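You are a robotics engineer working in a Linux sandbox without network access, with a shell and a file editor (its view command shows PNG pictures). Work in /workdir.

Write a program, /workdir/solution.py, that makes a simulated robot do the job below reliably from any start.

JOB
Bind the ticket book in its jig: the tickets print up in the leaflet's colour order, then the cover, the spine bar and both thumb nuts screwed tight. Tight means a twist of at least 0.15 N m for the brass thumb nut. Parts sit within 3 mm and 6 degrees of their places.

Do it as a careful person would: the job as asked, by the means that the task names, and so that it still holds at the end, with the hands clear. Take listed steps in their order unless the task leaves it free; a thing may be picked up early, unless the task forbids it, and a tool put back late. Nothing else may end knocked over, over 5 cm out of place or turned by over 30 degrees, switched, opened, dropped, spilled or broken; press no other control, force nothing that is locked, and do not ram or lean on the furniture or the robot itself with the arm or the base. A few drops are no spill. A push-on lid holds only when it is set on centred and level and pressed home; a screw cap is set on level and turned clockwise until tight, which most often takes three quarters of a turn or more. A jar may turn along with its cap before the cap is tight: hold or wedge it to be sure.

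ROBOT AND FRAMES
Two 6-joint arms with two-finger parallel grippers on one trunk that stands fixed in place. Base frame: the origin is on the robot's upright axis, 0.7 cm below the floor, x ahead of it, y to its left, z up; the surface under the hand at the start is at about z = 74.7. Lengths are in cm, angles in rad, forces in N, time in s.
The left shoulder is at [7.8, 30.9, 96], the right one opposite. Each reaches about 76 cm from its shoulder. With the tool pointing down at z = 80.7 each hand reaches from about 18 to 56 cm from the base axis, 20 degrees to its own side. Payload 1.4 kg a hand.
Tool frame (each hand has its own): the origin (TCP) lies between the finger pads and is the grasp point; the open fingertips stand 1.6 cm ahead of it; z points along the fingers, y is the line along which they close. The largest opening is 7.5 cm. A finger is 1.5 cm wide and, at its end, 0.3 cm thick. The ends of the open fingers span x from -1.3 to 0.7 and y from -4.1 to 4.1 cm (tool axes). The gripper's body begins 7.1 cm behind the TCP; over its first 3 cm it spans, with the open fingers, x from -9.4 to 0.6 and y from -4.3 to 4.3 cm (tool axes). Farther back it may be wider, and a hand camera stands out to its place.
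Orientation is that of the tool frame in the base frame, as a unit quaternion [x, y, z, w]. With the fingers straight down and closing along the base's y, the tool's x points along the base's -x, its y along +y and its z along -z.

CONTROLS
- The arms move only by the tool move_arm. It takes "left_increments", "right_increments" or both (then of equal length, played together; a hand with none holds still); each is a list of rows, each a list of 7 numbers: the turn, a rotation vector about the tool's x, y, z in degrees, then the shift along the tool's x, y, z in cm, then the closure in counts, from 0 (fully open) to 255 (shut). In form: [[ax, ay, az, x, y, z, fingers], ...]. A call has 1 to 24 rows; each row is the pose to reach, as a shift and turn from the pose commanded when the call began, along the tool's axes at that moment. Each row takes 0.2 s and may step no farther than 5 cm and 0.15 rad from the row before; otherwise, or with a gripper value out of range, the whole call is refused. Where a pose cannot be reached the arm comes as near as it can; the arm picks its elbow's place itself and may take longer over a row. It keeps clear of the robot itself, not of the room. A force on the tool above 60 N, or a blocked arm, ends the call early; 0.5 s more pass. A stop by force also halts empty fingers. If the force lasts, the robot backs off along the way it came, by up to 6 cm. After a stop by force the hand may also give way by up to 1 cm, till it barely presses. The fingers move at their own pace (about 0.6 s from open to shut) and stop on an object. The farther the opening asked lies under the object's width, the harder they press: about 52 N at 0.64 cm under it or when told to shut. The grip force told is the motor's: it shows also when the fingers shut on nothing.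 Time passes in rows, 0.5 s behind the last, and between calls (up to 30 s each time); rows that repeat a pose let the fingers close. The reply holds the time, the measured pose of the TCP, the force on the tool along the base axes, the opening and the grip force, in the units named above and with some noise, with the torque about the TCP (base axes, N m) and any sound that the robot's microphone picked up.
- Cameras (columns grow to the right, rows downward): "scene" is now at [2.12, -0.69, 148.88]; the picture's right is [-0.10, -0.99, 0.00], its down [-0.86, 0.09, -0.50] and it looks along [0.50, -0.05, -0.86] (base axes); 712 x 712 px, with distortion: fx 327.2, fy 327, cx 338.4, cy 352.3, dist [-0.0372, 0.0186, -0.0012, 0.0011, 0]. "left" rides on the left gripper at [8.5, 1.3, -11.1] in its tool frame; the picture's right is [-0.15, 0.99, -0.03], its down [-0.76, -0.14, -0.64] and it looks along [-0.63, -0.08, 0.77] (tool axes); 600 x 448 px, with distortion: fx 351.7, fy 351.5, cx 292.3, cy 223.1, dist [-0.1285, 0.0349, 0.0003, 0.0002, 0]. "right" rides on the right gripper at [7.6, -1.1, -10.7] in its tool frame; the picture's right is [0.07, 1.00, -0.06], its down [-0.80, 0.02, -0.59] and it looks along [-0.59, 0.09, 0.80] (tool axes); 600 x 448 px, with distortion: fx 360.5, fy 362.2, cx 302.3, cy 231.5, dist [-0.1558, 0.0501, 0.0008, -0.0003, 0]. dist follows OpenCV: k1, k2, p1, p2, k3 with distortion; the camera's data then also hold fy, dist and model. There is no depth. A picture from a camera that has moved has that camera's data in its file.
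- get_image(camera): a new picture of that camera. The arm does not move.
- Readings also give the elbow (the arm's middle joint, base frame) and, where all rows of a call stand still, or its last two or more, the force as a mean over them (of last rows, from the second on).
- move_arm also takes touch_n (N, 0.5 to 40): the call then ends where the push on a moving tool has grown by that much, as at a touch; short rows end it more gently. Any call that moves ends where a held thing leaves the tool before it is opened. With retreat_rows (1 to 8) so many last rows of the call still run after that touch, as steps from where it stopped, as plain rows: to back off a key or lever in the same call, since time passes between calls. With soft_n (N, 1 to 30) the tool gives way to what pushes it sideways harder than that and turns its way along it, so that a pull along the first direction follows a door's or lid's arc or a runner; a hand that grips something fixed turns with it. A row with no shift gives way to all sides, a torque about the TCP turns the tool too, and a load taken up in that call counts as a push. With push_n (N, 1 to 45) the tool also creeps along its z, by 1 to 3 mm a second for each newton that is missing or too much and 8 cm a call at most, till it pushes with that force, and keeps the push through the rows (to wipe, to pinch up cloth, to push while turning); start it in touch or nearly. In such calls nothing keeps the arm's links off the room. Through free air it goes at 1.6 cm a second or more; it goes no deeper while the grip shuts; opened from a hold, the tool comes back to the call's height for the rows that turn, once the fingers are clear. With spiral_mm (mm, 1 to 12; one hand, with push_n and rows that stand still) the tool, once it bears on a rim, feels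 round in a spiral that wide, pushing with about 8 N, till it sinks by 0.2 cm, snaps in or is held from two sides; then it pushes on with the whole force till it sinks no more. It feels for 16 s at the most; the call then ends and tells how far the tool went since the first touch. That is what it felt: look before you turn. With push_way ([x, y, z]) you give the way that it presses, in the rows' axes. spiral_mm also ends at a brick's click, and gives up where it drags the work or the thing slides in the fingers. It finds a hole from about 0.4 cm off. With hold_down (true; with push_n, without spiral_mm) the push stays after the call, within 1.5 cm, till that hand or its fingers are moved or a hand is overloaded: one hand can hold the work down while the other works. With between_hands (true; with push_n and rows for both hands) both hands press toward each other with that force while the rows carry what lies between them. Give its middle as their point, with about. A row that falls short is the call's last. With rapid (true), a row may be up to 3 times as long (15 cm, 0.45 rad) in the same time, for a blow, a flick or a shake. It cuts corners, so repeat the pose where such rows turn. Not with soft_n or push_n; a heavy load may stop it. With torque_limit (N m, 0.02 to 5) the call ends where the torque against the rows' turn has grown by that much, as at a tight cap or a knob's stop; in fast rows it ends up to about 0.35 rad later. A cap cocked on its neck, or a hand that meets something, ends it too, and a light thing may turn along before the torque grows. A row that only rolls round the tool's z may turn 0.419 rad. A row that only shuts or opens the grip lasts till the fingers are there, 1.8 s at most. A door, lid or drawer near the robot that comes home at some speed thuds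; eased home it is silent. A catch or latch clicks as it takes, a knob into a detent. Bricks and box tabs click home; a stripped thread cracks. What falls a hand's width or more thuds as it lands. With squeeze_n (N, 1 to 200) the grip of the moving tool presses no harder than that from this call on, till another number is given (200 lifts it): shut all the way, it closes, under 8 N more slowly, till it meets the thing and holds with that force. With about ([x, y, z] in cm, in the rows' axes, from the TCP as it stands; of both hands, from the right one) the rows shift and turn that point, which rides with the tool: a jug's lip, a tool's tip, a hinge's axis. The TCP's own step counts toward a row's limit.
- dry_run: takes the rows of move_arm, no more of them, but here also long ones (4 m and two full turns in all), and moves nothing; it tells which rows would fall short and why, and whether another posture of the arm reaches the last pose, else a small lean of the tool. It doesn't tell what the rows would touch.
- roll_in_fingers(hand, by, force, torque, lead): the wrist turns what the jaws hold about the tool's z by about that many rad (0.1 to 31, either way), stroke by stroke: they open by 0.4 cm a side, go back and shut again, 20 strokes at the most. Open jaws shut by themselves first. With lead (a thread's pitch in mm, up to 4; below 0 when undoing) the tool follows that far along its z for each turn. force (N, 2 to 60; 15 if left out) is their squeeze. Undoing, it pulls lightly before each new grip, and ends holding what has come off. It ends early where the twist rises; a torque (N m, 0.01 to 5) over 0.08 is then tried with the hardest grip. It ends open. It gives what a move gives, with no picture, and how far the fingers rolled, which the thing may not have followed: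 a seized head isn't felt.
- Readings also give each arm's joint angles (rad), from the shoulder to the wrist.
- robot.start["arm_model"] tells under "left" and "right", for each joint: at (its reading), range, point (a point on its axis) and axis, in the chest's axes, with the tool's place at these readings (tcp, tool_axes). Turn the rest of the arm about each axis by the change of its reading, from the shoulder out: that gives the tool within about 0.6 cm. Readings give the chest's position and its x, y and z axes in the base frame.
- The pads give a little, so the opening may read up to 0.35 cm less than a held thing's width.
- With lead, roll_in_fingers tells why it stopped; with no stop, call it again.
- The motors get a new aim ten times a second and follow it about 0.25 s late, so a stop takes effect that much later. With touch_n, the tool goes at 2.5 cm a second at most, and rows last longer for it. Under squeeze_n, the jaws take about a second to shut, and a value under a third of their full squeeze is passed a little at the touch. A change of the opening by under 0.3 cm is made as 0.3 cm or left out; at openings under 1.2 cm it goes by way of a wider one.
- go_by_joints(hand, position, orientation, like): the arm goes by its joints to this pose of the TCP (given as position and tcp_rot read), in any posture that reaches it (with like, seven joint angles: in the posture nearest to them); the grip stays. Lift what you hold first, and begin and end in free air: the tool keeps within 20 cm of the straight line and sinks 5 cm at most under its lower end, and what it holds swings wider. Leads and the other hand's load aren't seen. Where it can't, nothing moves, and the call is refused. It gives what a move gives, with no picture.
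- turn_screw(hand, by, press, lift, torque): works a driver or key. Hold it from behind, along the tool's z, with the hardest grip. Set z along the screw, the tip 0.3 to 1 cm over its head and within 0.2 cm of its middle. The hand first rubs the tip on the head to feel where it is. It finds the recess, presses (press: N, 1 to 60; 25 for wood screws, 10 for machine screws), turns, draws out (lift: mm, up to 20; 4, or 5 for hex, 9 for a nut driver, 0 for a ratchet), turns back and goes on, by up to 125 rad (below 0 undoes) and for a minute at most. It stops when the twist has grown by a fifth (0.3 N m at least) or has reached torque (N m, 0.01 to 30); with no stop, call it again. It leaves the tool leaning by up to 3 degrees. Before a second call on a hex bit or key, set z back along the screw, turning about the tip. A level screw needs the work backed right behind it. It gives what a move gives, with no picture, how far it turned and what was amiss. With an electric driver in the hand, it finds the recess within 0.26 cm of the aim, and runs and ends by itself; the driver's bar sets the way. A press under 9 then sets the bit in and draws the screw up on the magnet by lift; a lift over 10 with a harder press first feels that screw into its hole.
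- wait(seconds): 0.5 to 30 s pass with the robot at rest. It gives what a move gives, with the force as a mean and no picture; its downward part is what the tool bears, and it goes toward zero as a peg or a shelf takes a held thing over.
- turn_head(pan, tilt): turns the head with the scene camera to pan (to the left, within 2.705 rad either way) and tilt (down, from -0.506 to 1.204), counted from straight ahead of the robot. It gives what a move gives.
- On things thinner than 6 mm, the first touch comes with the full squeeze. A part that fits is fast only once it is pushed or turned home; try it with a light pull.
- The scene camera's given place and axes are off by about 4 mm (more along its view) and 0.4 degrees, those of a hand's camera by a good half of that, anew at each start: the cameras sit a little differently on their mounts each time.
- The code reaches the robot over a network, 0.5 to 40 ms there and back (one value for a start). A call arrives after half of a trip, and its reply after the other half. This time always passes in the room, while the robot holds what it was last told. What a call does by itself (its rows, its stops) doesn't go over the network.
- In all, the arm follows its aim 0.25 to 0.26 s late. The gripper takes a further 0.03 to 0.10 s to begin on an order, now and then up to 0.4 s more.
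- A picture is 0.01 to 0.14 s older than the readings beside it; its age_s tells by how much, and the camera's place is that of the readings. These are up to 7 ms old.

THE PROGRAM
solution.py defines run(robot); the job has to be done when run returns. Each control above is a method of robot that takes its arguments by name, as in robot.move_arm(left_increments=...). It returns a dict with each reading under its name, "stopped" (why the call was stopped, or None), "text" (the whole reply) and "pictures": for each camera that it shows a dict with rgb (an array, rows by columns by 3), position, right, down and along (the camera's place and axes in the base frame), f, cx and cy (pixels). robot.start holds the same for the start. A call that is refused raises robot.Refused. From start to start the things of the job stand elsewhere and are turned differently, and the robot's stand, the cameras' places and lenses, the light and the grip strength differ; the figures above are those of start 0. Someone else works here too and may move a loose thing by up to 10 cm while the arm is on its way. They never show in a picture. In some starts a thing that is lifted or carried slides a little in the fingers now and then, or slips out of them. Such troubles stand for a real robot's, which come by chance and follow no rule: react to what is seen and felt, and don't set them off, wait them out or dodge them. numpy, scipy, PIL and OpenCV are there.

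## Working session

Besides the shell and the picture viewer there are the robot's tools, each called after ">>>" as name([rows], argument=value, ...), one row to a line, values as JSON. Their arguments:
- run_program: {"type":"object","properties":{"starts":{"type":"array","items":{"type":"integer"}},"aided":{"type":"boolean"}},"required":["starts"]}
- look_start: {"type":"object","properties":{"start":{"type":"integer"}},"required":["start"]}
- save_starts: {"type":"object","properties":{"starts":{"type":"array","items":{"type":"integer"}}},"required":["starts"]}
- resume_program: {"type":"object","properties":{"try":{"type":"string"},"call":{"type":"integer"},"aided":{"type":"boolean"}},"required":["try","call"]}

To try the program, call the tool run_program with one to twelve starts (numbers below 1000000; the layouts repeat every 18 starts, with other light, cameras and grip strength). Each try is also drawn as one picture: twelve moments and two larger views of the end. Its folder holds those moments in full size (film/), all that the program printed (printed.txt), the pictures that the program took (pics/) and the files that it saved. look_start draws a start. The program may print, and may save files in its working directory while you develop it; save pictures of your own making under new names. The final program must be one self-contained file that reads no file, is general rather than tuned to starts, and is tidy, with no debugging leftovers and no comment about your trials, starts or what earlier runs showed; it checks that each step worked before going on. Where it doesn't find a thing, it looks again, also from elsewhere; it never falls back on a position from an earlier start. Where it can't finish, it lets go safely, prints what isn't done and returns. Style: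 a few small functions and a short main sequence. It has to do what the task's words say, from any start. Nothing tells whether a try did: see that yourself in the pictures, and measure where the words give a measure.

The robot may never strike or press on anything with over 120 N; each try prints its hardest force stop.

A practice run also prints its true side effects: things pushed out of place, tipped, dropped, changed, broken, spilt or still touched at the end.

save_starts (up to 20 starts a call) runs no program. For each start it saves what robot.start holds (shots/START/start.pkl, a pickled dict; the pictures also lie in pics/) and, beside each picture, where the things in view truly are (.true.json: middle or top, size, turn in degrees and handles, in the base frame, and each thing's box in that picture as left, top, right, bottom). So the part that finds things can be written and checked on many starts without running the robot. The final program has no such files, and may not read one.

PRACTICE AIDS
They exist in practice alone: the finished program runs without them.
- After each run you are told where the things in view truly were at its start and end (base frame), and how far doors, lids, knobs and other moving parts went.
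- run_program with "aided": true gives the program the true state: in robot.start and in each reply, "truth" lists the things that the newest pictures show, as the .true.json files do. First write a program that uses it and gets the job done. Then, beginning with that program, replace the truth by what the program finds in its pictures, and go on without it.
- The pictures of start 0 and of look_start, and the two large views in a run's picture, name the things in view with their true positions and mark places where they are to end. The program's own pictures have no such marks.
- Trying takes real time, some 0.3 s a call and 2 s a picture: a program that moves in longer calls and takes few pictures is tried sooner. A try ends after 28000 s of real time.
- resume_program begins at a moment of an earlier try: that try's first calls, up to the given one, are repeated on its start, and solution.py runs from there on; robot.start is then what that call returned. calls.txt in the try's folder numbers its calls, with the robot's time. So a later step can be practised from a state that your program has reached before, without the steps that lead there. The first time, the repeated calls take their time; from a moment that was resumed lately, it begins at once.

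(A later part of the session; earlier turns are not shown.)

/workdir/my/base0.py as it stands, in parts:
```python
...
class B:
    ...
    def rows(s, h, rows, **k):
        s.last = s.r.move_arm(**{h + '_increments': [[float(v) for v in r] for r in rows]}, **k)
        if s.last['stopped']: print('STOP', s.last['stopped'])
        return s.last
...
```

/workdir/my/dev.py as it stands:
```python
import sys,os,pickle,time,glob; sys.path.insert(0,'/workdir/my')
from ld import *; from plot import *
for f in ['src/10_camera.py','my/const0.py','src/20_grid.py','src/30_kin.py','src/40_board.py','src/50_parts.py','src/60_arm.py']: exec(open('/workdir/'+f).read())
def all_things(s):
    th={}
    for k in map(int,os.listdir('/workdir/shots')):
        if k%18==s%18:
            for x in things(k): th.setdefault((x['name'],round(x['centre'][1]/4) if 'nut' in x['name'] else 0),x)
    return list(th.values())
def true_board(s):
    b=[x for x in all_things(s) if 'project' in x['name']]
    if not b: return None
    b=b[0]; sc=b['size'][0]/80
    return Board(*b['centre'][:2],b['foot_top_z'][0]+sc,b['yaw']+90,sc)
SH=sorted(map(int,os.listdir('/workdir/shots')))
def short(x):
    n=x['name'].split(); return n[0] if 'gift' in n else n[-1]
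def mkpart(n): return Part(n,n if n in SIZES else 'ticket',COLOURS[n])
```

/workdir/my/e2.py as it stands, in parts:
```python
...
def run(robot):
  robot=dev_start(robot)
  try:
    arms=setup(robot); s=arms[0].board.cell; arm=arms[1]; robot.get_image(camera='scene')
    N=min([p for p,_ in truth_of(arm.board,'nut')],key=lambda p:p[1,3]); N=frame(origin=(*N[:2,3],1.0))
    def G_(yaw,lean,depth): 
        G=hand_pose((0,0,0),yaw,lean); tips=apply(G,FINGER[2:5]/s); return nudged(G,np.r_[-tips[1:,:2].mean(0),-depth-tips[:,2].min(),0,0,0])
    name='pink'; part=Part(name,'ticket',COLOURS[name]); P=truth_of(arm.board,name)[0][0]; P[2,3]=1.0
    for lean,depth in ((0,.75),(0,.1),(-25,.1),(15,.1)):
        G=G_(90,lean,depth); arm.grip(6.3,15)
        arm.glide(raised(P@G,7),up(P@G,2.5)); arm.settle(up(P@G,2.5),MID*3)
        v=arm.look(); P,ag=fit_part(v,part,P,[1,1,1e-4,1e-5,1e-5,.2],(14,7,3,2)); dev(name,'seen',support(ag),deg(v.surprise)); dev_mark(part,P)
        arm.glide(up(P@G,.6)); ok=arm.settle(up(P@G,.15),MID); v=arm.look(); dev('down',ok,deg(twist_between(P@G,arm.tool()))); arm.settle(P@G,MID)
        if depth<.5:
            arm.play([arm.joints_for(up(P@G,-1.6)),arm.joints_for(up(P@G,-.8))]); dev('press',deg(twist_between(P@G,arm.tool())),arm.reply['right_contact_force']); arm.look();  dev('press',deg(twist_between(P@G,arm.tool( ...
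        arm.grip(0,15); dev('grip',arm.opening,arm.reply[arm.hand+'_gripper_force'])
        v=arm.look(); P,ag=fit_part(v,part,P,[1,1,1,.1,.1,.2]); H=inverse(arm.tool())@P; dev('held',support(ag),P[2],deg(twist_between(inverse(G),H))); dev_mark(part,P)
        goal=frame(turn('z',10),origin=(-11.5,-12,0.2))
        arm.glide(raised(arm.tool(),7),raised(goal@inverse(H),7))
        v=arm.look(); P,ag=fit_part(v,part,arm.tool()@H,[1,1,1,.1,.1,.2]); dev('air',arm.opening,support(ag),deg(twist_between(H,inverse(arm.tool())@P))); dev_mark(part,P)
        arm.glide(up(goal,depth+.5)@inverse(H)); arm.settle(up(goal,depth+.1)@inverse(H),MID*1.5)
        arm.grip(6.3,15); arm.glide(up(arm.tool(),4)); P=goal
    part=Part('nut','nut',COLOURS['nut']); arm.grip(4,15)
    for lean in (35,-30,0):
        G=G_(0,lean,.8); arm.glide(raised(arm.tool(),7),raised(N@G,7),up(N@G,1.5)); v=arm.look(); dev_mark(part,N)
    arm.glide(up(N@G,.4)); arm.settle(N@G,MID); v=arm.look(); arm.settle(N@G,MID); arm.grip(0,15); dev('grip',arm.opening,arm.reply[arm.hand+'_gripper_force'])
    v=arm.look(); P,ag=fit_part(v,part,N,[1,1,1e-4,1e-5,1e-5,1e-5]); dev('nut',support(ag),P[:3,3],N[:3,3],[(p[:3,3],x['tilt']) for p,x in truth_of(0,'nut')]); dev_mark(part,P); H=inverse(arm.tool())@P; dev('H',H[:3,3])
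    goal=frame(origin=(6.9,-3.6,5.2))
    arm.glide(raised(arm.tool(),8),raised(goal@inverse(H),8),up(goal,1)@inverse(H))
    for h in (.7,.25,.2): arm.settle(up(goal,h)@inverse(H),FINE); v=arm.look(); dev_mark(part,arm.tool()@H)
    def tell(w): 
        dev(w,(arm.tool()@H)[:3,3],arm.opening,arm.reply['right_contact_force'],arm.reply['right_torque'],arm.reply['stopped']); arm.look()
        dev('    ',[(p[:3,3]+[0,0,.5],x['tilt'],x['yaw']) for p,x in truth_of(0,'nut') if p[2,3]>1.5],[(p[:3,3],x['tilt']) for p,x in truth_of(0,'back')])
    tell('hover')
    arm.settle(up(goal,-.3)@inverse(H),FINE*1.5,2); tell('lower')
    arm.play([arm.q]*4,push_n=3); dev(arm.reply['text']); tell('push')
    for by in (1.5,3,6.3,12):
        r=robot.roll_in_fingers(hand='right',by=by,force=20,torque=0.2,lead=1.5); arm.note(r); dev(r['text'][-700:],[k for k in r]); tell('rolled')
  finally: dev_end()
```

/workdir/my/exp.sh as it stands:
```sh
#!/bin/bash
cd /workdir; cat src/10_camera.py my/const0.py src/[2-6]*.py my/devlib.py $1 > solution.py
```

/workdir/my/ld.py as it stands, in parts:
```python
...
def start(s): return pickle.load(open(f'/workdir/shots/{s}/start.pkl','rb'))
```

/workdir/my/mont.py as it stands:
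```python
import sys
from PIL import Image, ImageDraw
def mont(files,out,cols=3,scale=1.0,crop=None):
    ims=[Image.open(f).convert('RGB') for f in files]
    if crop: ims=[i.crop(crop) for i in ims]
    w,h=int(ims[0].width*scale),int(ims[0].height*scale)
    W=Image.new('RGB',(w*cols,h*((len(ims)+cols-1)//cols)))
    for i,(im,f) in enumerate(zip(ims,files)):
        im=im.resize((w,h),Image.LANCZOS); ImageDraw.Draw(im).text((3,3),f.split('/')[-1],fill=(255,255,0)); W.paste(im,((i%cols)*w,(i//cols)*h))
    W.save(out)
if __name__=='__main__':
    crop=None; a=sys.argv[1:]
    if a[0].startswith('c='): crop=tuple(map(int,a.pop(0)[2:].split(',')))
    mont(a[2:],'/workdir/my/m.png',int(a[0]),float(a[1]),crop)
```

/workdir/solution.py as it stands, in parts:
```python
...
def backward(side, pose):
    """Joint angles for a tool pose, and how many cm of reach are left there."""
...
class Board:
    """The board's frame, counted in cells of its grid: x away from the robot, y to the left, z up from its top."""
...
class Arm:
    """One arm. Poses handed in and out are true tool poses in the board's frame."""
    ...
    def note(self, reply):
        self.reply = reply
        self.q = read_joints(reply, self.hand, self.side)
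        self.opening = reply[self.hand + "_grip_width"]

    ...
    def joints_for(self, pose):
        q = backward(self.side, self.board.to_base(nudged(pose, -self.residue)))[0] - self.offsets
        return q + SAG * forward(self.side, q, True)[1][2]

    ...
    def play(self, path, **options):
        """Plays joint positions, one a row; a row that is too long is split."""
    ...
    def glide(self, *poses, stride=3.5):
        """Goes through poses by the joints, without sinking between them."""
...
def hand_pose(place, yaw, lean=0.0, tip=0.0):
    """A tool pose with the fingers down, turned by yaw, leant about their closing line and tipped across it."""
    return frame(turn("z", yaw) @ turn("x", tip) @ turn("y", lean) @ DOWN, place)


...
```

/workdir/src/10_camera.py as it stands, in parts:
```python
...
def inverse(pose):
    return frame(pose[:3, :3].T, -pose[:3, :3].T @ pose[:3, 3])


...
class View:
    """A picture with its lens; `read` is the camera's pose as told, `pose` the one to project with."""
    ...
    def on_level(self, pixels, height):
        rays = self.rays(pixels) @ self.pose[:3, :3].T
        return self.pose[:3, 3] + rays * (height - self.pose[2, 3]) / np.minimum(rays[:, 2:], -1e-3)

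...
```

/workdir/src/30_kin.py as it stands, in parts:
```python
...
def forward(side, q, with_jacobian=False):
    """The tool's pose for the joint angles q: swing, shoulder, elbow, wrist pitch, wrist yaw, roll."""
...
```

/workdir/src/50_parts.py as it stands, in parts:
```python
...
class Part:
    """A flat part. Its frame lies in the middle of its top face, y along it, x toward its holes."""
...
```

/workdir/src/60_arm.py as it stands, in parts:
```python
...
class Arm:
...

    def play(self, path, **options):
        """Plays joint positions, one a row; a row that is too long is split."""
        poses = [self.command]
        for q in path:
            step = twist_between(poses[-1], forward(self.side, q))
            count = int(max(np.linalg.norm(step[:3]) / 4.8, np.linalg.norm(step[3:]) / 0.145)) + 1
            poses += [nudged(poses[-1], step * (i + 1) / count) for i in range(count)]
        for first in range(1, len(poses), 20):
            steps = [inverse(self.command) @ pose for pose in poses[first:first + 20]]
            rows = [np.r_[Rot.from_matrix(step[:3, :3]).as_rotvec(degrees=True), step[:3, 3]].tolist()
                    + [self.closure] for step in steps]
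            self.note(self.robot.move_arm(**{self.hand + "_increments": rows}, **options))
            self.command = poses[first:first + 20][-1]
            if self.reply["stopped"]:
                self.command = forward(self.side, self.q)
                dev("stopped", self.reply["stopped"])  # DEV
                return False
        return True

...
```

```bash
cd /workdir; cut -c1-900 runs/010_start0/dev.txt; ls runs/010_start0/pics/*.png | tail -22 | xargs -n1 basename | tr '\n' ' '
```

```text
[0] true board [38.6  -7.5  75.62  1.    0.93] 0.925
[35] calibrated [38.72 -8.04 75.79 -0.58] 0.9204 [5, 5] rms 0.91 2.9
[41] pink seen 1.0 [ 0.1  -0.22  0.01  0.12 -0.03  0.08]
[48] down True [ 0.02  0.12  0.22 -0.21 -0.02  0.26]
[56] grip 4.76 12.7
[57] held 1.0 [ 0.   -0.    1.    1.04] [ 0.06  0.01 -0.08 -0.49 -0.16  0.27]
[59] air 4.76 1.0 [ 0.01  0.   -0.01  0.31  0.06 -0.01]
[68] pink seen 1.0 [ 0.02 -0.    0.02 -0.09  0.04  0.04]
[73] down True [-0.09  0.05  0.14  0.26 -0.07  0.53]
[76] press [-0.02  0.01 -0.14  0.11 -0.18  0.48] [-2.3, -1.2, 7.6]
[77] press [ 0.02  0.04 -0.09  0.15 -0.25  0.47]
[78] grip 4.73 14.0
[79] held 1.0 [-0.   -0.    1.    0.23] [ 0.03  0.01 -0.13 -0.06  0.16  0.19]
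[81] air 4.73 1.0 [ 0.02  0.   -0.    0.35 -0.03  0.02]
[93] pink seen 1.0 [ 0.11  0.14  0.1  -0.01  0.07  0.09]
[99] down True [ 0.05 -0.03  0.17 -0.26  0.61  0.23]
[107] press [ 0.06  0.02 -0.09  0.21  0.19  0.11] [-1.7, -1.8, 9.4]
[108] press [ 0.06  0.06 -0.04  0.29  0.13  0.16]
[109] grip 4.73 10.4
[110] held 1.0 [-0.    0.    1.    0.22] [ 0.04  0.01 -0.08 -0.1   0.31  0.01]
[112] air 4.73 0.9887640449438202 [ 0.   -0.   -0.   -0.02  0.03  0.02]
[122] pink seen 1.0 [-0.07 -0.12 -0.06  0.03 -0.2  -0.16]
[128] down True [-0.01 -0.03  0.13 -0.37  0.69 -0.59]
[130] press [ 0.19  0.3  -0.11  0.32 -0.   -0.35] [-0.7, 0.8, 5.2]
[131] press [ 0.13  0.25 -0.05  0.19  0.11 -0.38]
[132] grip 4.73 13.2
[133] held 0.9882352941176471 [-0.   -0.    1.    0.23] [ 0.23  0.01 -0.02 -0.11  0.24 -0.2 ]
[135] air 4.73 0.9529411764705882 [ 0.   -0.   -0.01  0.11  0.04  0.06]
[171] grip 0.0 39.5
[172] nut 0.8571428571428571 [-12.29 -23.98   1.  ] [-12.31 -24.     1.  ] [(array([-12.31, -24.  ,   0.51]), 0), (array([-13.54,  23.48,   0.51]), 0)]
[172] H [-0.82  0.03  3.25]
[206] hover [ 6.9  -3.63  7.85] 0.0 [-5.0, -1.1, -2.0] [0.02, -0.04, -0.04] None
[207]      [] [(array([4.97, 0.02, 2.46]), 0)]
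[209] lower [ 7.   -3.59  7.17] 0.0 [3.2, 1.5, -0.7] [-0.04, -0.04, -0.01] None
[210]      [] [(array([4.97, 0.02, 2.46]), 0)]
[211] time: 219.4
left_position: [24.3, 31.74, 96.04]
left_tcp_rot: [0.008, 1.0, -0.004, 0.001]
left_contact_force: [3.4, -0.2, 1.3]
left_mean force: [3.32, -0.75, 1.58]
left_torque: [-0.07, 0.02, -0.08]
left_grip_width: 7.49
left_gripper_force: 0.0
left_joint angles: [-0.079, -0.168, 0.0, 2.056, 1.251, 1.562, -0.094]
left_elbow: [3.59, 29.81, 121.99]
right_position: [44.79, -10.21, 87.08]
right_tcp_rot: [-0.041, 0.999, -0.018, 0.009]
right_contact_force: [0.1, 1.2, 0.9]
right_mean force: [-2.1, -0.32, -0.8]
right_torque: [0.05, 0.01, 0.0]
right_grip_width: 0.0
right_gripper_force: 39.7
right_joint angles: [0.45, 0.885, 0.0, 0.988, 1.267, 1.611, 0.37]
right_elbow: [26.21, -20.19, 112.71]
right joints allow a turn about the tool's z of: [1.745, -2.443]
chest position: [-0.01, -0.01, 96.01]
chest axes: [[1.0, 0.0, 0.0], [0.0, 1.0, 0.0], [0.0, 0.0, 1.0]]
head pan, tilt: [-0.101, 1.042]
[211] push [ 7.18 -3.55  8.95] 0.0 [0.1, 1.2, 0.9] [0.05, 0.01, 0.0] None
[212]      [] [(array([4.97, 0.02, 2.46]), 0)]
[213] 
left_grip_width: 7.49
left_gripper_force: 0.0
left_joint angles: [-0.079, -0.168, 0.0, 2.056, 1.251, 1.562, -0.094]
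left_elbow: [3.59, 29.81, 121.99]
right_position: [44.79, -10.21, 87.08]
right_tcp_rot: [-0.041, 0.999, -0.018, 0.009]
right_contact_force: [0.2, 1.0, 0.1]
right_mean force: [0.9, 0.79, 0.27]
right_torque: [0.0, 0.04, 0.0]
right_grip_width: 0.0
right_gripper_force: 40.5
right_joint angles: [0.45, 0.885, 0.0, 0.988, 1.267, 1.611, 0.37]
right_elbow: [26.21, -20.19, 112.71]
chest position: [-0.01, -0.01, 96.01]
chest axes: [[1.0, 0.0, 0.0], [0.0, 1.0, 0.0], [0.0, 0.0, 1.0]]
head pan, tilt: [-0.101, 1.042]
fingers rolled: 0.0
strokes: 0
stopped: the jaws are shut, and hold nothing ['stopped', 'text', 'time', 'left_position', 'left_tcp_rot', 'left_contact_force', 'left_mean force', 'left_torque', 'left_grip_width', 'left_gripper_force', 'left_joint angles', 'left_elbow', 'right_position', 'right_tcp_rot', 'right_contact_force', 'right_mean force', 'right_torque', 'right_grip_width', 'right_gripper_force', 'right_joint angles', 'right_elbow', 'chest position', 'chest axes', 'head pan, tilt', 'fingers rolled', 'strokes', 'truth', 'pictures']
[213] rolled [ 7.15 -3.53  8.99] 0.0 [0.2, 1.0, 0.1] [0.0, 0.04, 0.0] the jaws are shut, and hold nothing
[214]      [] [(array([4.97, 0.02, 2.46]), 0)]
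[215] ft_grip_width: 7.49
left_gripper_force: 0.1
left_joint angles: [-0.079, -0.168, 0.0, 2.056, 1.251, 1.562, -0.094]
left_elbow: [3.59, 29.81, 121.99]
right_position: [44.79, -10.21, 87.08]
right_tcp_rot: [-0.041, 0.999, -0.018, 0.009]
right_contact_force: [1.2, 0.6, 0.5]
right_mean force: [0.65, 0.89, 0.43]
right_torque: [0.0, -0.01, 0.01]
right_grip_width: 0.0
right_gripper_force: 39.9
right_joint angles: [0.45, 0.885, 0.0, 0.988, 1.267, 1.611, 0.37]
right_elbow: [26.21, -20.19, 112.71]
chest position: [-0.01, -0.01, 96.01]
chest axes: [[1.0, 0.0, 0.0], [0.0, 1.0, 0.0], [0.0, 0.0, 1.0]]
head pan, tilt: [-0.101, 1.042]
fingers rolled: 0.0
strokes: 0
stopped: the jaws are shut, and hold nothing ['stopped', 'text', 'time', 'left_position', 'left_tcp_rot', 'left_contact_force', 'left_mean force', 'left_torque', 'left_grip_width', 'left_gripper_force', 'left_joint angles', 'left_elbow', 'right_position', 'right_tcp_rot', 'right_contact_force', 'right_mean force', 'right_torque', 'right_grip_width', 'right_gripper_force', 'right_joint angles', 'right_elbow', 'chest position', 'chest axes', 'head pan, tilt', 'fingers rolled', 'strokes', 'truth', 'pictures']
[215] rolled [ 7.15 -3.52  8.99] 0.0 [1.2, 0.6, 0.5] [0.0, -0.01, 0.01] the jaws are shut, and hold nothing
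[216]      [] [(array([4.97, 0.02, 2.46]), 0)]
[217] grip_width: 7.49
left_gripper_force: 0.1
left_joint angles: [-0.079, -0.168, 0.0, 2.056, 1.251, 1.562, -0.094]
left_elbow: [3.59, 29.81, 121.99]
right_position: [44.79, -10.21, 87.08]
right_tcp_rot: [-0.041, 0.999, -0.018, 0.009]
right_contact_force: [0.1, 0.7, -0.1]
right_mean force: [0.85, 0.89, 0.67]
right_torque: [-0.03, 0.02, -0.04]
right_grip_width: 0.0
right_gripper_force: 40.0
right_joint angles: [0.45, 0.885, 0.0, 0.988, 1.267, 1.611, 0.37]
right_elbow: [26.21, -20.19, 112.71]
chest position: [-0.01, -0.01, 96.01]
chest axes: [[1.0, 0.0, 0.0], [0.0, 1.0, 0.0], [0.0, 0.0, 1.0]]
head pan, tilt: [-0.101, 1.042]
fingers rolled: 0.0
strokes: 0
stopped: the jaws are shut, and hold nothing ['stopped', 'text', 'time', 'left_position', 'left_tcp_rot', 'left_contact_force', 'left_mean force', 'left_torque', 'left_grip_width', 'left_gripper_force', 'left_joint angles', 'left_elbow', 'right_position', 'right_tcp_rot', 'right_contact_force', 'right_mean force', 'right_torque', 'right_grip_width', 'right_gripper_force', 'right_joint angles', 'right_elbow', 'chest position', 'chest axes', 'head pan, tilt', 'fingers rolled', 'strokes', 'truth', 'pictures']
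[217] rolled [ 7.15 -3.52  8.99] 0.0 [0.1, 0.7, -0.1] [-0.03, 0.02, -0.04] the jaws are shut, and hold nothing
[218]      [] [(array([4.97, 0.02, 2.46]), 0)]
[219] grip_width: 7.49
left_gripper_force: 0.1
left_joint angles: [-0.079, -0.168, 0.0, 2.056, 1.251, 1.562, -0.094]
left_elbow: [3.59, 29.81, 121.99]
right_position: [44.79, -10.21, 87.08]
right_tcp_rot: [-0.041, 0.999, -0.018, 0.009]
right_contact_force: [0.9, -0.1, 1.3]
right_mean force: [0.72, 0.78, 0.52]
right_torque: [-0.03, 0.01, -0.02]
right_grip_width: 0.0
right_gripper_force: 40.0
right_joint angles: [0.45, 0.885, 0.0, 0.988, 1.267, 1.611, 0.37]
right_elbow: [26.21, -20.19, 112.71]
chest position: [-0.01, -0.01, 96.01]
chest axes: [[1.0, 0.0, 0.0], [0.0, 1.0, 0.0], [0.0, 0.0, 1.0]]
head pan, tilt: [-0.101, 1.042]
fingers rolled: 0.0
strokes: 0
stopped: the jaws are shut, and hold nothing ['stopped', 'text', 'time', 'left_position', 'left_tcp_rot', 'left_contact_force', 'left_mean force', 'left_torque', 'left_grip_width', 'left_gripper_force', 'left_joint angles', 'left_elbow', 'right_position', 'right_tcp_rot', 'right_contact_force', 'right_mean force', 'right_torque', 'right_grip_width', 'right_gripper_force', 'right_joint angles', 'right_elbow', 'chest position', 'chest axes', 'head pan, tilt', 'fingers rolled', 'strokes', 'truth', 'pictures']
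[219] rolled [ 7.15 -3.52  8.99] 0.0 [0.9, -0.1, 1.3] [-0.03, 0.01, -0.02] the jaws are shut, and hold nothing
[220]      [] [(array([4.97, 0.02, 2.46]), 0)]
[220] real time 267 cpu 9
128_right.png 131_right.png 142_right.png 149_right.png 152_right.png 154_right.png 157_right.png 167_right.png 169_right.png 172_right.png 185_right.png 198_right.png 211_right.png 223_right.png 235_right.png 236_right.png 239_right.png 242_right.png 244_right.png 246_right.png 248_right.png 250_right.png 
```

```bash
cd /workdir; python3 - <<'E'
import pickle,numpy as np
np.set_printoptions(precision=0,suppress=True,linewidth=200)
k=pickle.load(open('runs/010_start0/log.pkl','rb'))['kicks']
print(len(k))
for h,st,pu,mv,q in k[-58:-28]: print(st*1e3,pu*1e3,mv*1e3,(q*100))
E
```

```text
103
[ 0.  0.  0. -5. -3. -0.] [  0.   0.   0. -35. -28.   0.] [  1.   0.  -0. -11.  -2.   0.] [ 82.  49.  63. -99. -26.  98.]
[ 0.  0.  0.  6. -0. -0.] [ 0.  0.  0. 30.  0.  0.] [ 1. -0. -0.  9.  0. -0.] [ 82.  49.  63. -98. -26.  98.]
[ 0.  0.  0. -4.  3. -0.] [  0.   0.   0. -30.  36.   0.] [ 1. -0. -0. -3.  6.  0.] [ 82.  49.  63. -98. -25.  98.]
[  0.  29.   0. -19.   5.  -0.] [  0.  77.   0. -55.  39.   0.] [ -2.  36.  -0. -24.   6.   0.] [ 83.  49.  64. -99. -25.  98.]
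[  0.   0. -13.  19.   0. -11.] [  0.   0. -48.  47.   0. -43.] [ -1.  -2. -21.  17.  -0. -10.] [ 83.  48.  62. -98. -26.  97.]
[ 0.  0. 11. -0.  4.  0.] [ 0.  0. 33.  0. 36.  0.] [ 0. -0. 13.  1.  7. -0.] [ 83.  48.  63. -97. -25.  97.]
[   0.  117.   50. -156.   -7.    8.] [   0.  165.   81. -192.  -37.   38.] [ -1.  36.  30. -30.  -7.  12.] [   5.   22.   82. -104.   -6.    3.]
[   2.   81.   20. -126.   -0.   -0.] [  14.  129.   45. -162.    0.    0.] [  3.   1.   0. -10.   0.  -1.] [   6.   22.   82. -105.   -6.    3.]
[  -0.   79.   20. -116.   -0.   -0.] [   0.  128.   44. -153.    0.    0.] [-2.  4. -2.  0. -0.  1.] [   5.   23.   82. -105.   -6.    3.]
[   0.   75.   22. -117.   -0.   -0.] [   0.  123.   47. -153.    0.    0.] [ 0. -0. -0. -1. -0. -1.] [   5.   22.   82. -105.   -6.    3.]
[   0.   75.   22. -116.   -0.   -0.] [   0.  123.   47. -152.    0.    0.] [ 1. -0.  1. -2. -0. -0.] [   6.   22.   82. -105.   -6.    3.]
[  -0.   75.   21. -113.   -0.   -0.] [   0.  124.   46. -149.    0.    0.] [ 0. -1. -1.  6.  0. -0.] [   6.   22.   82. -104.   -6.    3.]
[  -0.   76.   21. -119.   -0.   -0.] [   0.  124.   47. -155.    0.    0.] [ 0. -3. -1.  0. -0.  1.] [   6.   22.   82. -104.   -6.    3.]
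[  -0.   79.   22. -119.   -0.   -0.] [   0.  127.   48. -155.    0.    0.] [-1.  0. -6.  3. -0. -0.] [   6.   22.   81. -104.   -6.    3.]
[  -0.   78.   29. -122.   -0.   -0.] [   0.  127.   57. -158.    0.    0.] [-0. -0.  3. -1. -0.  0.] [   5.   22.   81. -104.   -6.    3.]
[   0.   79.   25. -121.    0.   -0.] [   0.  127.   52. -157.    0.    0.] [ 0.  0. -0. -0.  0. -0.] [   6.   22.   81. -104.   -6.    3.]
[  -0.   76.   27. -119.    0.   -0.] [   0.  124.   55. -156.    0.    0.] [ 0. -0.  4. -4. -0. -1.] [   6.   22.   82. -105.   -6.    3.]
[  -0.   76.   24. -116.    0.   -0.] [   0.  124.   50. -152.    0.    0.] [0. 0. 0. 0. 0. 0.] [   6.   22.   82. -105.   -6.    3.]
[  -0.   76.   24. -116.    0.   -0.] [   0.  124.   50. -152.    0.    0.] [-1.  1.  0. -2.  0.  1.] [   5.   22.   82. -105.   -6.    3.]
[   0.   76.   23. -114.    0.   -0.] [   0.  124.   49. -150.    0.    0.] [-2. -0. -0.  0. -0.  0.] [   5.   22.   82. -105.   -6.    3.]
[   2.   76.   23. -114.    0.   -0.] [  15.  124.   49. -150.    0.    0.] [ 0.  0.  1. -0.  0. -0.] [   5.   22.   82. -105.   -6.    3.]
[   2.   76.   23. -114.    0.   -0.] [  16.  124.   48. -150.    0.    0.] [-2. -0.  0.  1. -0. -0.] [   5.   22.   82. -105.   -6.    3.]
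[   4.   76.   23. -115.    0.   -0.] [  22.  124.   48. -151.    0.    0.] [ 2.  0. -3.  8.  0. -0.] [   5.   22.   81. -104.   -6.    3.]
[   2.   76.   25. -122.    0.   -0.] [  20.  124.   52. -158.    0.    0.] [ 1.  0.  2. -7. -0. -0.] [   5.   22.   82. -105.   -6.    3.]
[   0.   76.   24. -115.    0.   -0.] [   0.  124.   50. -151.    0.    0.] [-0. -0.  5. -3.  1. -0.] [   5.   22.   82. -105.   -6.    3.]
[   0.   76.   18. -112.   -0.   -0.] [   0.  124.   42. -148.    0.    0.] [ 3.  0. -2.  2. -1. -1.] [   6.   22.   82. -105.   -6.    3.]
[ -3.  33.  76. -98.   4.  -8.] [ -19.   81.  108. -134.   34.  -37.] [ -3.  13.  19. -12.   5. -14.] [ 46.  85. -50. -35.  -5. -38.]
[  1.  20.  57. -86.  -0.   6.] [  18.   65.   89. -122.    0.   30.] [ 2.  0. -6.  3. -1.  3.] [ 46.  85. -51. -34.  -5. -38.]
[ -1.  20.  63. -89.  -0.   3.] [ -16.   65.   95. -125.    0.   27.] [-1.  0. -1. -5. -0.  3.] [ 46.  85. -51. -35.  -5. -38.]
[ -0.  20.  64. -84.  -0.   0.] [   0.   64.   96. -120.    0.    0.] [-0.  0.  0. -0.  1.  0.] [ 46.  85. -51. -35.  -5. -38.]
```

```bash
cd /workdir; sed -n 140,160p runs/010_start0/calls.txt | cut -c1-250; ls runs/010_start0; grep -l "short\|reach" runs/*/printed.txt runs/*/dev.txt 2>/dev/null; grep -h -i "short\|reach" runs/*/printed.txt | cut -c1-260 | sort | uniq | head -12; python3 my/mont.py 2 1 runs/010_start0/pics/{167,169,172,198}_right.png
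```

```text
140 145.1 s move_arm
141 146.2 s move_arm
142 149.1 s move_arm
143 153.1 s move_arm
144 153.1 s get_image
145 156.1 s move_arm
146 156.2 s get_image
147 158.4 s move_arm
148 158.5 s get_image
149 159.7 s move_arm
150 160.7 s move_arm
151 161.6 s move_arm
152 162.6 s move_arm
153 163.5 s move_arm
154 164.5 s move_arm
155 165.4 s move_arm
156 166.4 s move_arm
157 167.5 s move_arm
158 168.5 s move_arm
159 169.4 s move_arm
160 169.5 s get_image
calls.txt
dev.txt
film
film.png
log.pkl
pics
printed.txt
solution.py
runs/005_start0/printed.txt
{'stopped': None, 'text': "right hand would fall short: row 2 (row 2: the arm can't take that pose from this posture; short by 32.0 cm and 0.0 rad; no clear posture reaches the last pose from here)", 'right hand would fall short': "row 2 (row 2: the arm can't 
```

View /workdir/my/m.png

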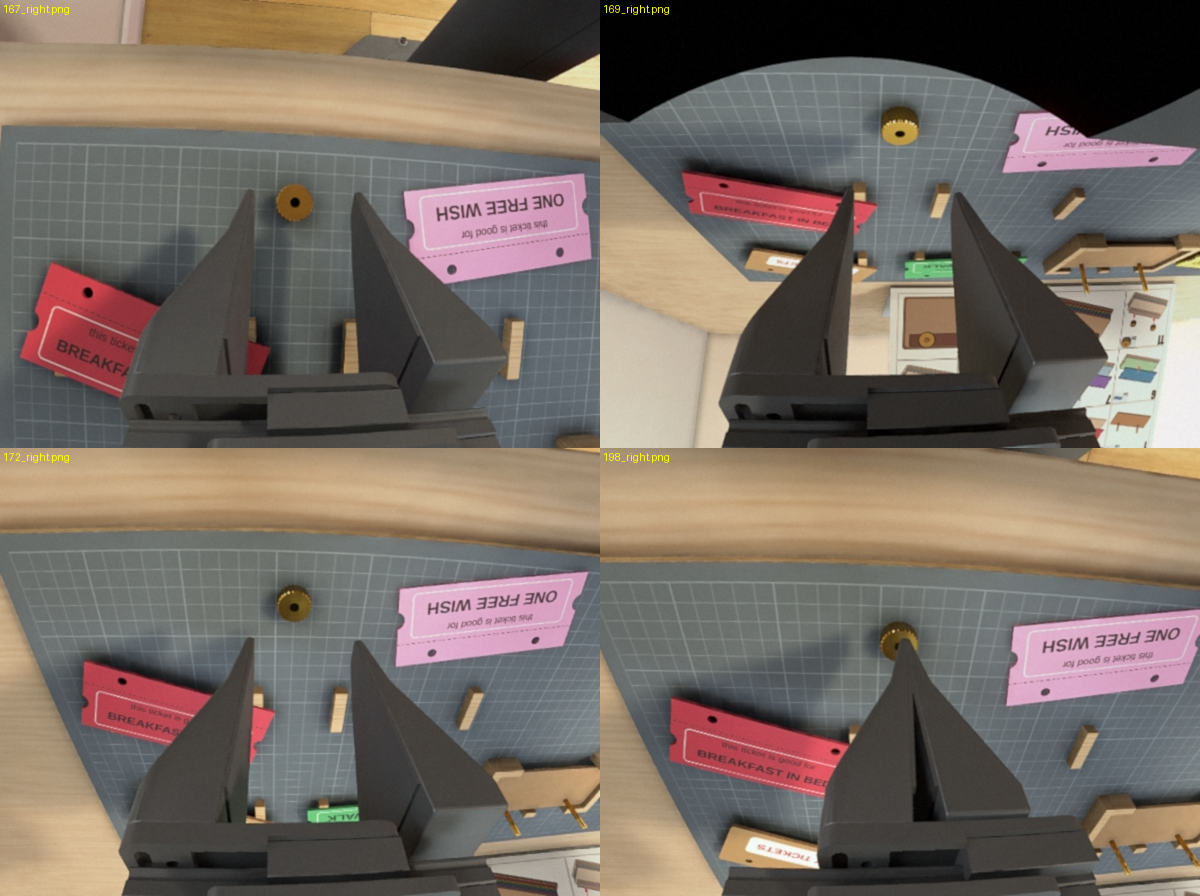

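```bash
cd /workdir; cat > my/e3.py <<'E'
def run(robot):
    board=Board(0,0,0,0,1); arm=Arm(robot,'right',board); L=Arm(robot,'left',board)
    base=set(robot.start)
    def tell(w): 
        r=arm.reply; print(w,r['time'],{k:r[k] for k in r if k not in base and 'mean' not in k and 'allow' not in k},r['stopped'],'pos',r['right_position'],'cmd-q',((backward(-1,arm.command)[0]-arm.q)*1e3).round(0))
    def probe():
        "the command's offset, from moves both ways"
        q=backward(-1,arm.command)[0]; d=np.full(6,.07); d[1]=-.07; out=[]
        for s in (1,-1): arm.play([q+s*d]*2+[q+s*d*k for k in (.8,.6,.4,.2,0,0)]); out.append(arm.q-q)
        print('    offset',(np.mean(out,0)*1e3).round(0),'half band',((out[0]-out[1])*500).round(0))
    def sync(P):
        arm.note(robot.go_by_joints(hand='right',position=P[:3,3].tolist(),orientation=Rot.from_matrix(P[:3,:3]).as_quat().tolist(),like=arm.reply['right_joint angles'])); arm.command=P; tell('sync')
    A=hand_pose((36,-25,88),0); arm.glide(A); tell('A'); probe()
    for yaw,lean,z in ((0,0,78),(0,0,83),(0,0,88),(0,-25,78),(0,-25,85),(0,-25,90),(90,0,78),(90,0,85),(60,0,78),(0,25,78)):
        lo,hi=10,45
        while hi-lo>.6:
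            m=(lo+hi)/2; rows=[]
            for P in (hand_pose((40,-25,z),yaw,lean),hand_pose((m,-25,z),yaw,lean)):
                st=inverse(arm.command)@P; rows.append(np.r_[Rot.from_matrix(st[:3,:3]).as_rotvec(degrees=True),st[:3,3],0].tolist())
            t=robot.dry_run(right_increments=rows)['text']
            if 'short' in t and 'would fall' in t: lo=m; why=t
            else: hi=m
        print(yaw,lean,z,'min x',round(hi,1),why[30:130])
    arm.glide(hand_pose((27,-25,84),0,-30)); tell('short'); print(arm.reply['text'][-300:])
    arm.glide(A); tell('A'); probe(); sync(A); probe(); sync(A)
    arm.play([arm.joints_for(hand_pose((36,-25,86),0))]*2,push_n=2); tell('push'); probe(); sync(A)
    arm.play([arm.joints_for(hand_pose((42,-20,90),30))],touch_n=.5); tell('touch'); probe(); sync(A)
    arm.play([arm.joints_for(hand_pose((36,-25,88),60))],torque_limit=.02); tell('torque'); probe(); sync(A)
def dev(*a): print(*a)
E
cat src/10_camera.py my/const0.py src/[2-6]*.py my/e3.py > solution.py; cd my; python3 -c "
from dev import *
v=View(start(0)['pictures']['scene'])
for z in (87,88,89,90): print(z,v.on_level([[96,480],[480,452],[604,579],[49,653],[148,540],[505,500]],z)[:,:2].tolist())
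" | sed 's/\([0-9]\.[0-9]\)[0-9]*/\1/g'
```

```text
87 [[15.7, 42.1], [13.8, -28.5], [-7.5, -41.7], [-7.6, 42.2], [5.2, 30.8], [5.2, -30.3]]
88 [[15.5, 41.4], [13.6, -28.0], [-7.3, -41.1], [-7.4, 41.5], [5.1, 30.3], [5.1, -29.8]]
89 [[15.3, 40.7], [13.4, -27.6], [-7.2, -40.4], [-7.3, 40.8], [5.1, 29.8], [5.1, -29.3]]
90 [[15.1, 40.0], [13.2, -27.1], [-7.0, -39.7], [-7.1, 40.1], [5.0, 29.3], [5.0, -28.8]]
```

>>> run_program(starts=[3], aided=true)

```text
start 3: the program ran to its end; ended at 41 s after 83 calls; force stops 0; side effects: none; picture: runs/011_start3/film.png
truly, at the start (base frame, cm): red gift ticket middle [58.5, -25.8, 75.3], turned 73.0 degrees; orange gift ticket middle [59.8, -11.0, 75.3], turned -104.0 degrees; yellow gift ticket middle [48.2, -25.2, 75.3], turned 95.0 degrees; green gift ticket middle [61.3, 32.8, 75.3], turned 99.0 degrees; blue gift ticket middle [61.1, 18.9, 75.3], turned 80.0 degrees; purple gift ticket middle [49.7, 33.1, 75.3], turned -125.0 degrees; pink gift ticket middle [49.2, 19.5, 75.3], turned 86.0 degrees; ticket book cover middle [48.6, -11.1, 75.3], turned -79.0 degrees; spine bar middle [54.9, 21.6, 74.8], turned 102.0 degrees; brass thumb nut middle [41.8, -19.7, 74.9], turned -132.0 degrees; brass thumb nut middle [38.4, -2.3, 74.9], turned -165.0 degrees; grey project board middle [52.9, 4.0, 74.7], turned -92.0 degrees; ticket book back middle [57.7, 3.8, 76.8], turned -92.0 degrees
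truly, at the end (base frame, cm): red gift ticket middle [58.5, -25.8, 75.3], turned 73.0 degrees; orange gift ticket middle [59.8, -11.0, 75.3], turned -104.0 degrees; yellow gift ticket middle [48.2, -25.2, 75.3], turned 95.0 degrees; green gift ticket middle [61.3, 32.8, 75.3], turned 99.0 degrees; blue gift ticket middle [61.1, 18.9, 75.3], turned 80.0 degrees; purple gift ticket middle [49.7, 33.1, 75.3], turned -125.0 degrees; pink gift ticket middle [49.2, 19.5, 75.3], turned 86.0 degrees; ticket book cover middle [48.6, -11.1, 75.3], turned -79.0 degrees; spine bar middle [54.9, 21.6, 74.8], turned 102.0 degrees; brass thumb nut middle [41.8, -19.7, 74.9], turned -132.0 degrees; brass thumb nut middle [38.4, -2.3, 74.9], turned -165.0 degrees; grey project board middle [52.9, 4.0, 74.7], turned -92.0 degrees; ticket book back middle [57.7, 3.8, 76.8], turned -92.0 degrees
ear posture reac
90 0 78 min x 22.6 ow 2 (row 2: the arm would meet the robot's body; short by 0.7 cm and 0.0 rad; no clear posture reac
90 0 85 min x 20.9 ow 2 (row 2: the arm would meet the robot's body; short by 0.5 cm and 0.0 rad; no clear posture reac
60 0 78 min x 22.0 ow 2 (row 2: the arm would meet the robot's body; short by 0.7 cm and 0.0 rad; no clear posture reac
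0 25 78 min x 16.6 ow 2 (row 2: the arm would meet the robot's body; short by 0.4 cm and 0.0 rad; no clear posture reac
short 8.5 {} None pos [26.81, -25.01, 83.94] cmd-q [  6. -14.  13. -26. -13.  -9.]

right_joint angles: [0.288, -0.36, 0.0, 2.737, 0.281, 1.703, 0.248]
right_elbow: [-0.99, -32.1, 120.7]
right joints allow a turn about the tool's z of: [1.745, -1.745]
chest position: [-0.0, -0.01, 96.01]
chest axes: [[1.0, 0.0, 0.0], [0.0, 1.0, 0.0], [0.0, 0.0, 1.0]]
head pan, tilt: [0.017, 1.002]
A 10.2 {} None pos [36.0, -24.93, 88.02] cmd-q [ -8.  17. -19.  24.  14.  11.]
    offset [-0.  7. -2.  2. -1. -0.] half band [  6. -19.  15.  12.  13.  10.]
sync 15.6 {} None pos [36.57, -25.29, 87.57] cmd-q [  6. -25.  17.   6.  14.  10.]
    offset [ 2.  1.  3.  1. -4. -3.] half band [  7. -20.  17.  11.  12.  11.]
sync 20.9 {} None pos [36.55, -25.28, 87.6] cmd-q [  5. -21.  14.  10.  14.  10.]
push 21.9 {} None pos [36.11, -25.31, 86.27] cmd-q [ 4.  7.  4. -3. 14. 10.]
    offset [ 1.  5. 10. -9. -2. -2.] half band [  6. -18.  13.  14.  12.   9.]
sync 27.2 {} None pos [35.85, -25.4, 86.82] cmd-q [  6. -25. -19.  26.  13.   9.]
stopped stopped in row 1 (right hand): the force on the tool changed by as much as was asked; the commanded pose now lies on the row's line, as far along as the tool got
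touch 28.2 {'stopped in row 1 (right hand)': "the force on the tool changed by as much as was asked; the commanded pose now lies on the row's line, as far along as the tool got"} stopped in row 1 (right hand): the force on the tool changed by as much as was asked; the commanded pose now lies on the row's line, as far along as the tool got pos [35.92, -25.35, 87.25] cmd-q [ 0. -0.  0. -0.  0.  0.]
    offset [-3.  2. 10.  0.  0. -6.] half band [  6. -19.  14.  13.  12.  11.]
sync 33.5 {} None pos [36.15, -25.45, 87.25] cmd-q [  9. -25.   1.  10.  14.  10.]
torque 35.7 {} None pos [35.97, -25.18, 87.75] cmd-q [  6. -20.  12.  -5.   9.  47.]
    offset [ 0.  1.  5. -1. -0.  1.] half band [  5. -19.  19.  10.  12.  10.]
sync 41.3 {} None pos [35.83, -25.48, 88.16] cmd-q [ -6.  20. -18.  10.  12. -98.]
```

```bash
cd /workdir; cut -c1-400 runs/011_start3/printed.txt
```

```text
A 2.0 {} None pos [36.13, -24.65, 88.92] cmd-q [ -7.  12.  24. -25.  -4.  14.]
    offset [-0.  5.  1. -2.  2.  1.] half band [  2. -20.  15.  12.  14.  12.]
0 0 78 min x 19.3 ow 2 (row 2: the arm would meet the robot's body; short by 0.5 cm and 0.0 rad; no clear posture reac
0 0 83 min x 22.0 ow 2 (row 2: the arm would meet the robot's body; short by 0.4 cm and 0.0 rad; no clear posture reac
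0 0 88 min x 20.9 ow 2 (row 2: the arm would meet the robot's body; short by 0.5 cm and 0.0 rad; no clear posture reac
0 -25 78 min x 30.8 ow 2 (row 2: the arm would meet the robot's body; short by 0.6 cm and 0.0 rad; no clear posture reac
0 -25 85 min x 25.3 ow 2 (row 2: the arm would meet the robot's body; short by 0.4 cm and 0.0 rad; no clear posture reac
0 -25 90 min x 26.4 ow 2 (row 2: the arm would meet the robot's body; short by 0.4 cm and 0.0 rad; no clear posture reac
90 0 78 min x 22.6 ow 2 (row 2: the arm would meet the robot's body; short by 0.7 cm and 0.0 rad; no clear posture reac
90 0 85 min x 20.9 ow 2 (row 2: the arm would meet the robot's body; short by 0.5 cm and 0.0 rad; no clear posture reac
60 0 78 min x 22.0 ow 2 (row 2: the arm would meet the robot's body; short by 0.7 cm and 0.0 rad; no clear posture reac
0 25 78 min x 16.6 ow 2 (row 2: the arm would meet the robot's body; short by 0.4 cm and 0.0 rad; no clear posture reac
short 8.5 {} None pos [26.81, -25.01, 83.94] cmd-q [  6. -14.  13. -26. -13.  -9.]

right_joint angles: [0.288, -0.36, 0.0, 2.737, 0.281, 1.703, 0.248]
right_elbow: [-0.99, -32.1, 120.7]
right joints allow a turn about the tool's z of: [1.745, -1.745]
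chest position: [-0.0, -0.01, 96.01]
chest axes: [[1.0, 0.0, 0.0], [0.0, 1.0, 0.0], [0.0, 0.0, 1.0]]
head pan, tilt: [0.017, 1.002]
A 10.2 {} None pos [36.0, -24.93, 88.02] cmd-q [ -8.  17. -19.  24.  14.  11.]
    offset [-0.  7. -2.  2. -1. -0.] half band [  6. -19.  15.  12.  13.  10.]
sync 15.6 {} None pos [36.57, -25.29, 87.57] cmd-q [  6. -25.  17.   6.  14.  10.]
    offset [ 2.  1.  3.  1. -4. -3.] half band [  7. -20.  17.  11.  12.  11.]
sync 20.9 {} None pos [36.55, -25.28, 87.6] cmd-q [  5. -21.  14.  10.  14.  10.]
push 21.9 {} None pos [36.11, -25.31, 86.27] cmd-q [ 4.  7.  4. -3. 14. 10.]
    offset [ 1.  5. 10. -9. -2. -2.] half band [  6. -18.  13.  14.  12.   9.]
sync 27.2 {} None pos [35.85, -25.4, 86.82] cmd-q [  6. -25. -19.  26.  13.   9.]
stopped stopped in row 1 (right hand): the force on the tool changed by as much as was asked; the commanded pose now lies on the row's line, as far along as the tool got
touch 28.2 {'stopped in row 1 (right hand)': "the force on the tool changed by as much as was asked; the commanded pose now lies on the row's line, as far along as the tool got"} stopped in row 1 (right hand): the force on the tool changed by as much as was asked; the commanded pose now lies on the row's line, as far along as the tool got pos [35.92, -25.35, 87.25] cmd-q [ 0. -0.  0. -0.  0.  0.]
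    offset [-3.  2. 10.  0.  0. -6.] half band [  6. -19.  14.  13.  12.  11.]
sync 33.5 {} None pos [36.15, -25.45, 87.25] cmd-q [  9. -25.   1.  10.  14.  10.]
torque 35.7 {} None pos [35.97, -25.18, 87.75] cmd-q [  6. -20.  12.  -5.   9.  47.]
    offset [ 0.  1.  5. -1. -0.  1.] half band [  5. -19.  19.  10.  12.  10.]
sync 41.3 {} None pos [35.83, -25.48, 88.16] cmd-q [ -6.  20. -18.  10.  12. -98.]
```

```bash
cd /workdir
python3 - <<'E'
p='src/60_arm.py'; s=open(p).read()
s=s.replace('''    def play(self, path''','''    def rest(self):
        """Makes the place where the arm stands its commanded pose, from which all rows are counted."""
        self.command = forward(self.side, self.q)
        try:
            self.note(self.robot.go_by_joints(hand=self.hand, position=self.command[:3, 3].tolist(),
                                              orientation=Rot.from_matrix(self.command[:3, :3]).as_quat().tolist(),
                                              like=self.reply[self.hand + "_joint angles"]))
        except self.robot.Refused as refusal:
            print(f"The {self.hand} arm keeps its commanded pose: {refusal}")

    def play(self, path''')
open(p,'w').write(s)
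s=open('my/e2.py').read()
a=s.index("    name='pink'"); b=s.index("    part=Part('nut'")
s=s[:a]+s[b:]
s=s.replace("for lean in (35,-30,0):","for lean in (0,):")
s=s.replace("dev(arm.reply['text']); tell('push')","tell('push')")
s=s.replace("dev(r['text'][-700:],[k for k in r]);","dev({k:r[k] for k in r if k not in robot.start and 'mean' not in k});")
s=s.replace("for by in (1.5,3,6.3,12):","for by in (1.5,3,6.3,12,12):")
open('my/e2.py','w').write(s)
E
my/exp.sh my/e2.py
```

```text
(no output)
```

>>> run_program(starts=[0], aided=true)

```text
start 0: the program ran to its end; ended at 116 s after 81 calls; force stops 0; side effects: none; picture: runs/012_start0/film.png
truly, at the start (base frame, cm): red gift ticket middle [34.9, -36.6, 76.4], turned 72.0 degrees; orange gift ticket middle [44.8, 21.0, 76.4], turned 87.0 degrees; yellow gift ticket middle [44.7, 7.4, 76.4], turned 78.0 degrees; green gift ticket middle [46.4, -22.2, 76.4], turned -84.0 degrees; blue gift ticket middle [33.7, 20.9, 76.4], turned -103.0 degrees; purple gift ticket middle [34.5, 7.6, 76.4], turned -100.0 degrees; pink gift ticket middle [34.6, -21.9, 76.4], turned -86.0 degrees; ticket book cover middle [46.4, -36.2, 76.4], turned -114.0 degrees; spine bar middle [31.4, -4.8, 76.0], turned 36.0 degrees; brass thumb nut middle [27.6, -29.9, 76.1], turned 155.0 degrees; brass thumb nut middle [25.7, 14.0, 76.1], turned 69.0 degrees; grey project board middle [38.6, -7.5, 75.8], turned -89.0 degrees; ticket book back middle [43.2, -7.4, 77.9], turned -89.0 degrees; pack of backing boards middle [51.1, 63.6, 75.5], turned -11.0 degrees; ticket book leaflet middle [67.4, -7.3, 87.9], turned -91.0 degrees
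truly, at the end (base frame, cm): red gift ticket middle [34.9, -36.6, 76.4], turned 72.0 degrees; orange gift ticket middle [44.8, 21.0, 76.4], turned 87.0 degrees; yellow gift ticket middle [44.7, 7.4, 76.4], turned 78.0 degrees; green gift ticket middle [46.4, -22.2, 76.4], turned -84.0 degrees; blue gift ticket middle [33.7, 20.9, 76.4], turned -103.0 degrees; purple gift ticket middle [34.5, 7.6, 76.4], turned -100.0 degrees; pink gift ticket middle [34.6, -21.9, 76.4], turned -86.0 degrees; ticket book cover middle [46.4, -36.2, 76.4], turned -114.0 degrees; spine bar middle [31.4, -4.8, 76.0], turned 36.0 degrees; brass thumb nut middle [46.8, -8.7, 76.1], turned -150.0 degrees; brass thumb nut middle [25.7, 14.0, 76.1], turned 69.0 degrees; ticket book back middle [43.2, -7.4, 77.9], turned -89.0 degrees; grey project board middle [38.6, -7.5, 75.8], turned -89.0 degrees; ticket book leaflet middle [67.4, -7.3, 87.9], turned -91.0 degrees
```

```bash
cd /workdir; cut -c1-400 runs/012_start0/dev.txt; python3 my/mont.py c=200,120,400,320 5 1.5 $(ls runs/012_start0/pics/*_right.png | tail -13)
```

```text
[0] true board [38.6  -7.5  75.62  1.    0.93] 0.925
[35] calibrated [38.75 -8.02 75.78 -0.55] 0.9211 [5, 5] rms 0.91 2.9
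[50] grip 1.48 14.5
[51] nut 0.2926829268292683 [-12.47 -23.95   1.  ] [-12.31 -24.     1.  ] [(array([-12.31, -23.9 ,   0.51]), 0), (array([-13.54,  23.48,   0.51]), 0)]
[51] H [ 0.26 -0.01  0.73]
[65] hover [ 6.89 -3.58  5.45] 1.48 [1.6, 0.4, -0.5] [0.0, 0.0, -0.01] None
[66]      [(array([ 6.97, -3.58,  5.45]), 0, 156.0)] [(array([4.97, 0.02, 2.46]), 0)]
[68] lower [ 6.97 -3.49  5.17] 1.48 [3.9, 1.2, 2.8] [0.03, -0.02, 0.02] None
[69]      [(array([ 7.08, -3.48,  5.12]), 0, 156.0)] [(array([4.97, 0.02, 2.46]), 0)]
[70] push [ 6.97 -3.53  5.14] 1.48 [3.1, 1.4, 4.0] [-0.03, 0.08, -0.02] None
[71]      [(array([ 7.08, -3.48,  5.12]), 0, 156.0)] [(array([4.97, 0.02, 2.46]), 0)]
[72] {'fingers rolled': 1.047, 'strokes': 1}
[72] rolled [ 7.07 -3.16  4.72] 0.34 [-2.0, 1.1, 1.1] [-0.08, -0.07, -0.02] the grip shut on nothing
[73]      [] [(array([5.3 , 0.02, 2.78]), 11)]
[74] {'fingers rolled': 0.0, 'strokes': 0}
[74] rolled [ 7.71 -3.01  4.9 ] 0.0 [-0.5, -0.3, 0.2] [0.01, -0.02, -0.01] the grip shut on nothing
[75]      [] [(array([4.97, 0.02, 2.46]), 0)]
[76] {'fingers rolled': 0.0, 'strokes': 0}
[76] rolled [ 7.85 -3.14  4.91] 0.0 [-2.3, -0.5, 0.5] [0.03, -0.04, 0.01] the jaws are shut, and hold nothing
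[77]      [] [(array([4.97, 0.02, 2.46]), 0)]
[78] {'fingers rolled': 0.0, 'strokes': 0}
[78] rolled [ 7.85 -3.14  4.91] 0.0 [-2.0, -0.7, 1.0] [0.02, -0.03, 0.01] the jaws are shut, and hold nothing
[79]      [] [(array([4.97, 0.02, 2.46]), 0)]
[80] {'fingers rolled': 0.0, 'strokes': 0}
[80] rolled [ 7.86 -3.14  4.91] 0.0 [-1.4, -0.2, -0.7] [0.03, -0.05, 0.03] the jaws are shut, and hold nothing
[81]      [] [(array([4.97, 0.02, 2.46]), 0)]
[81] real time 155 cpu 6
```

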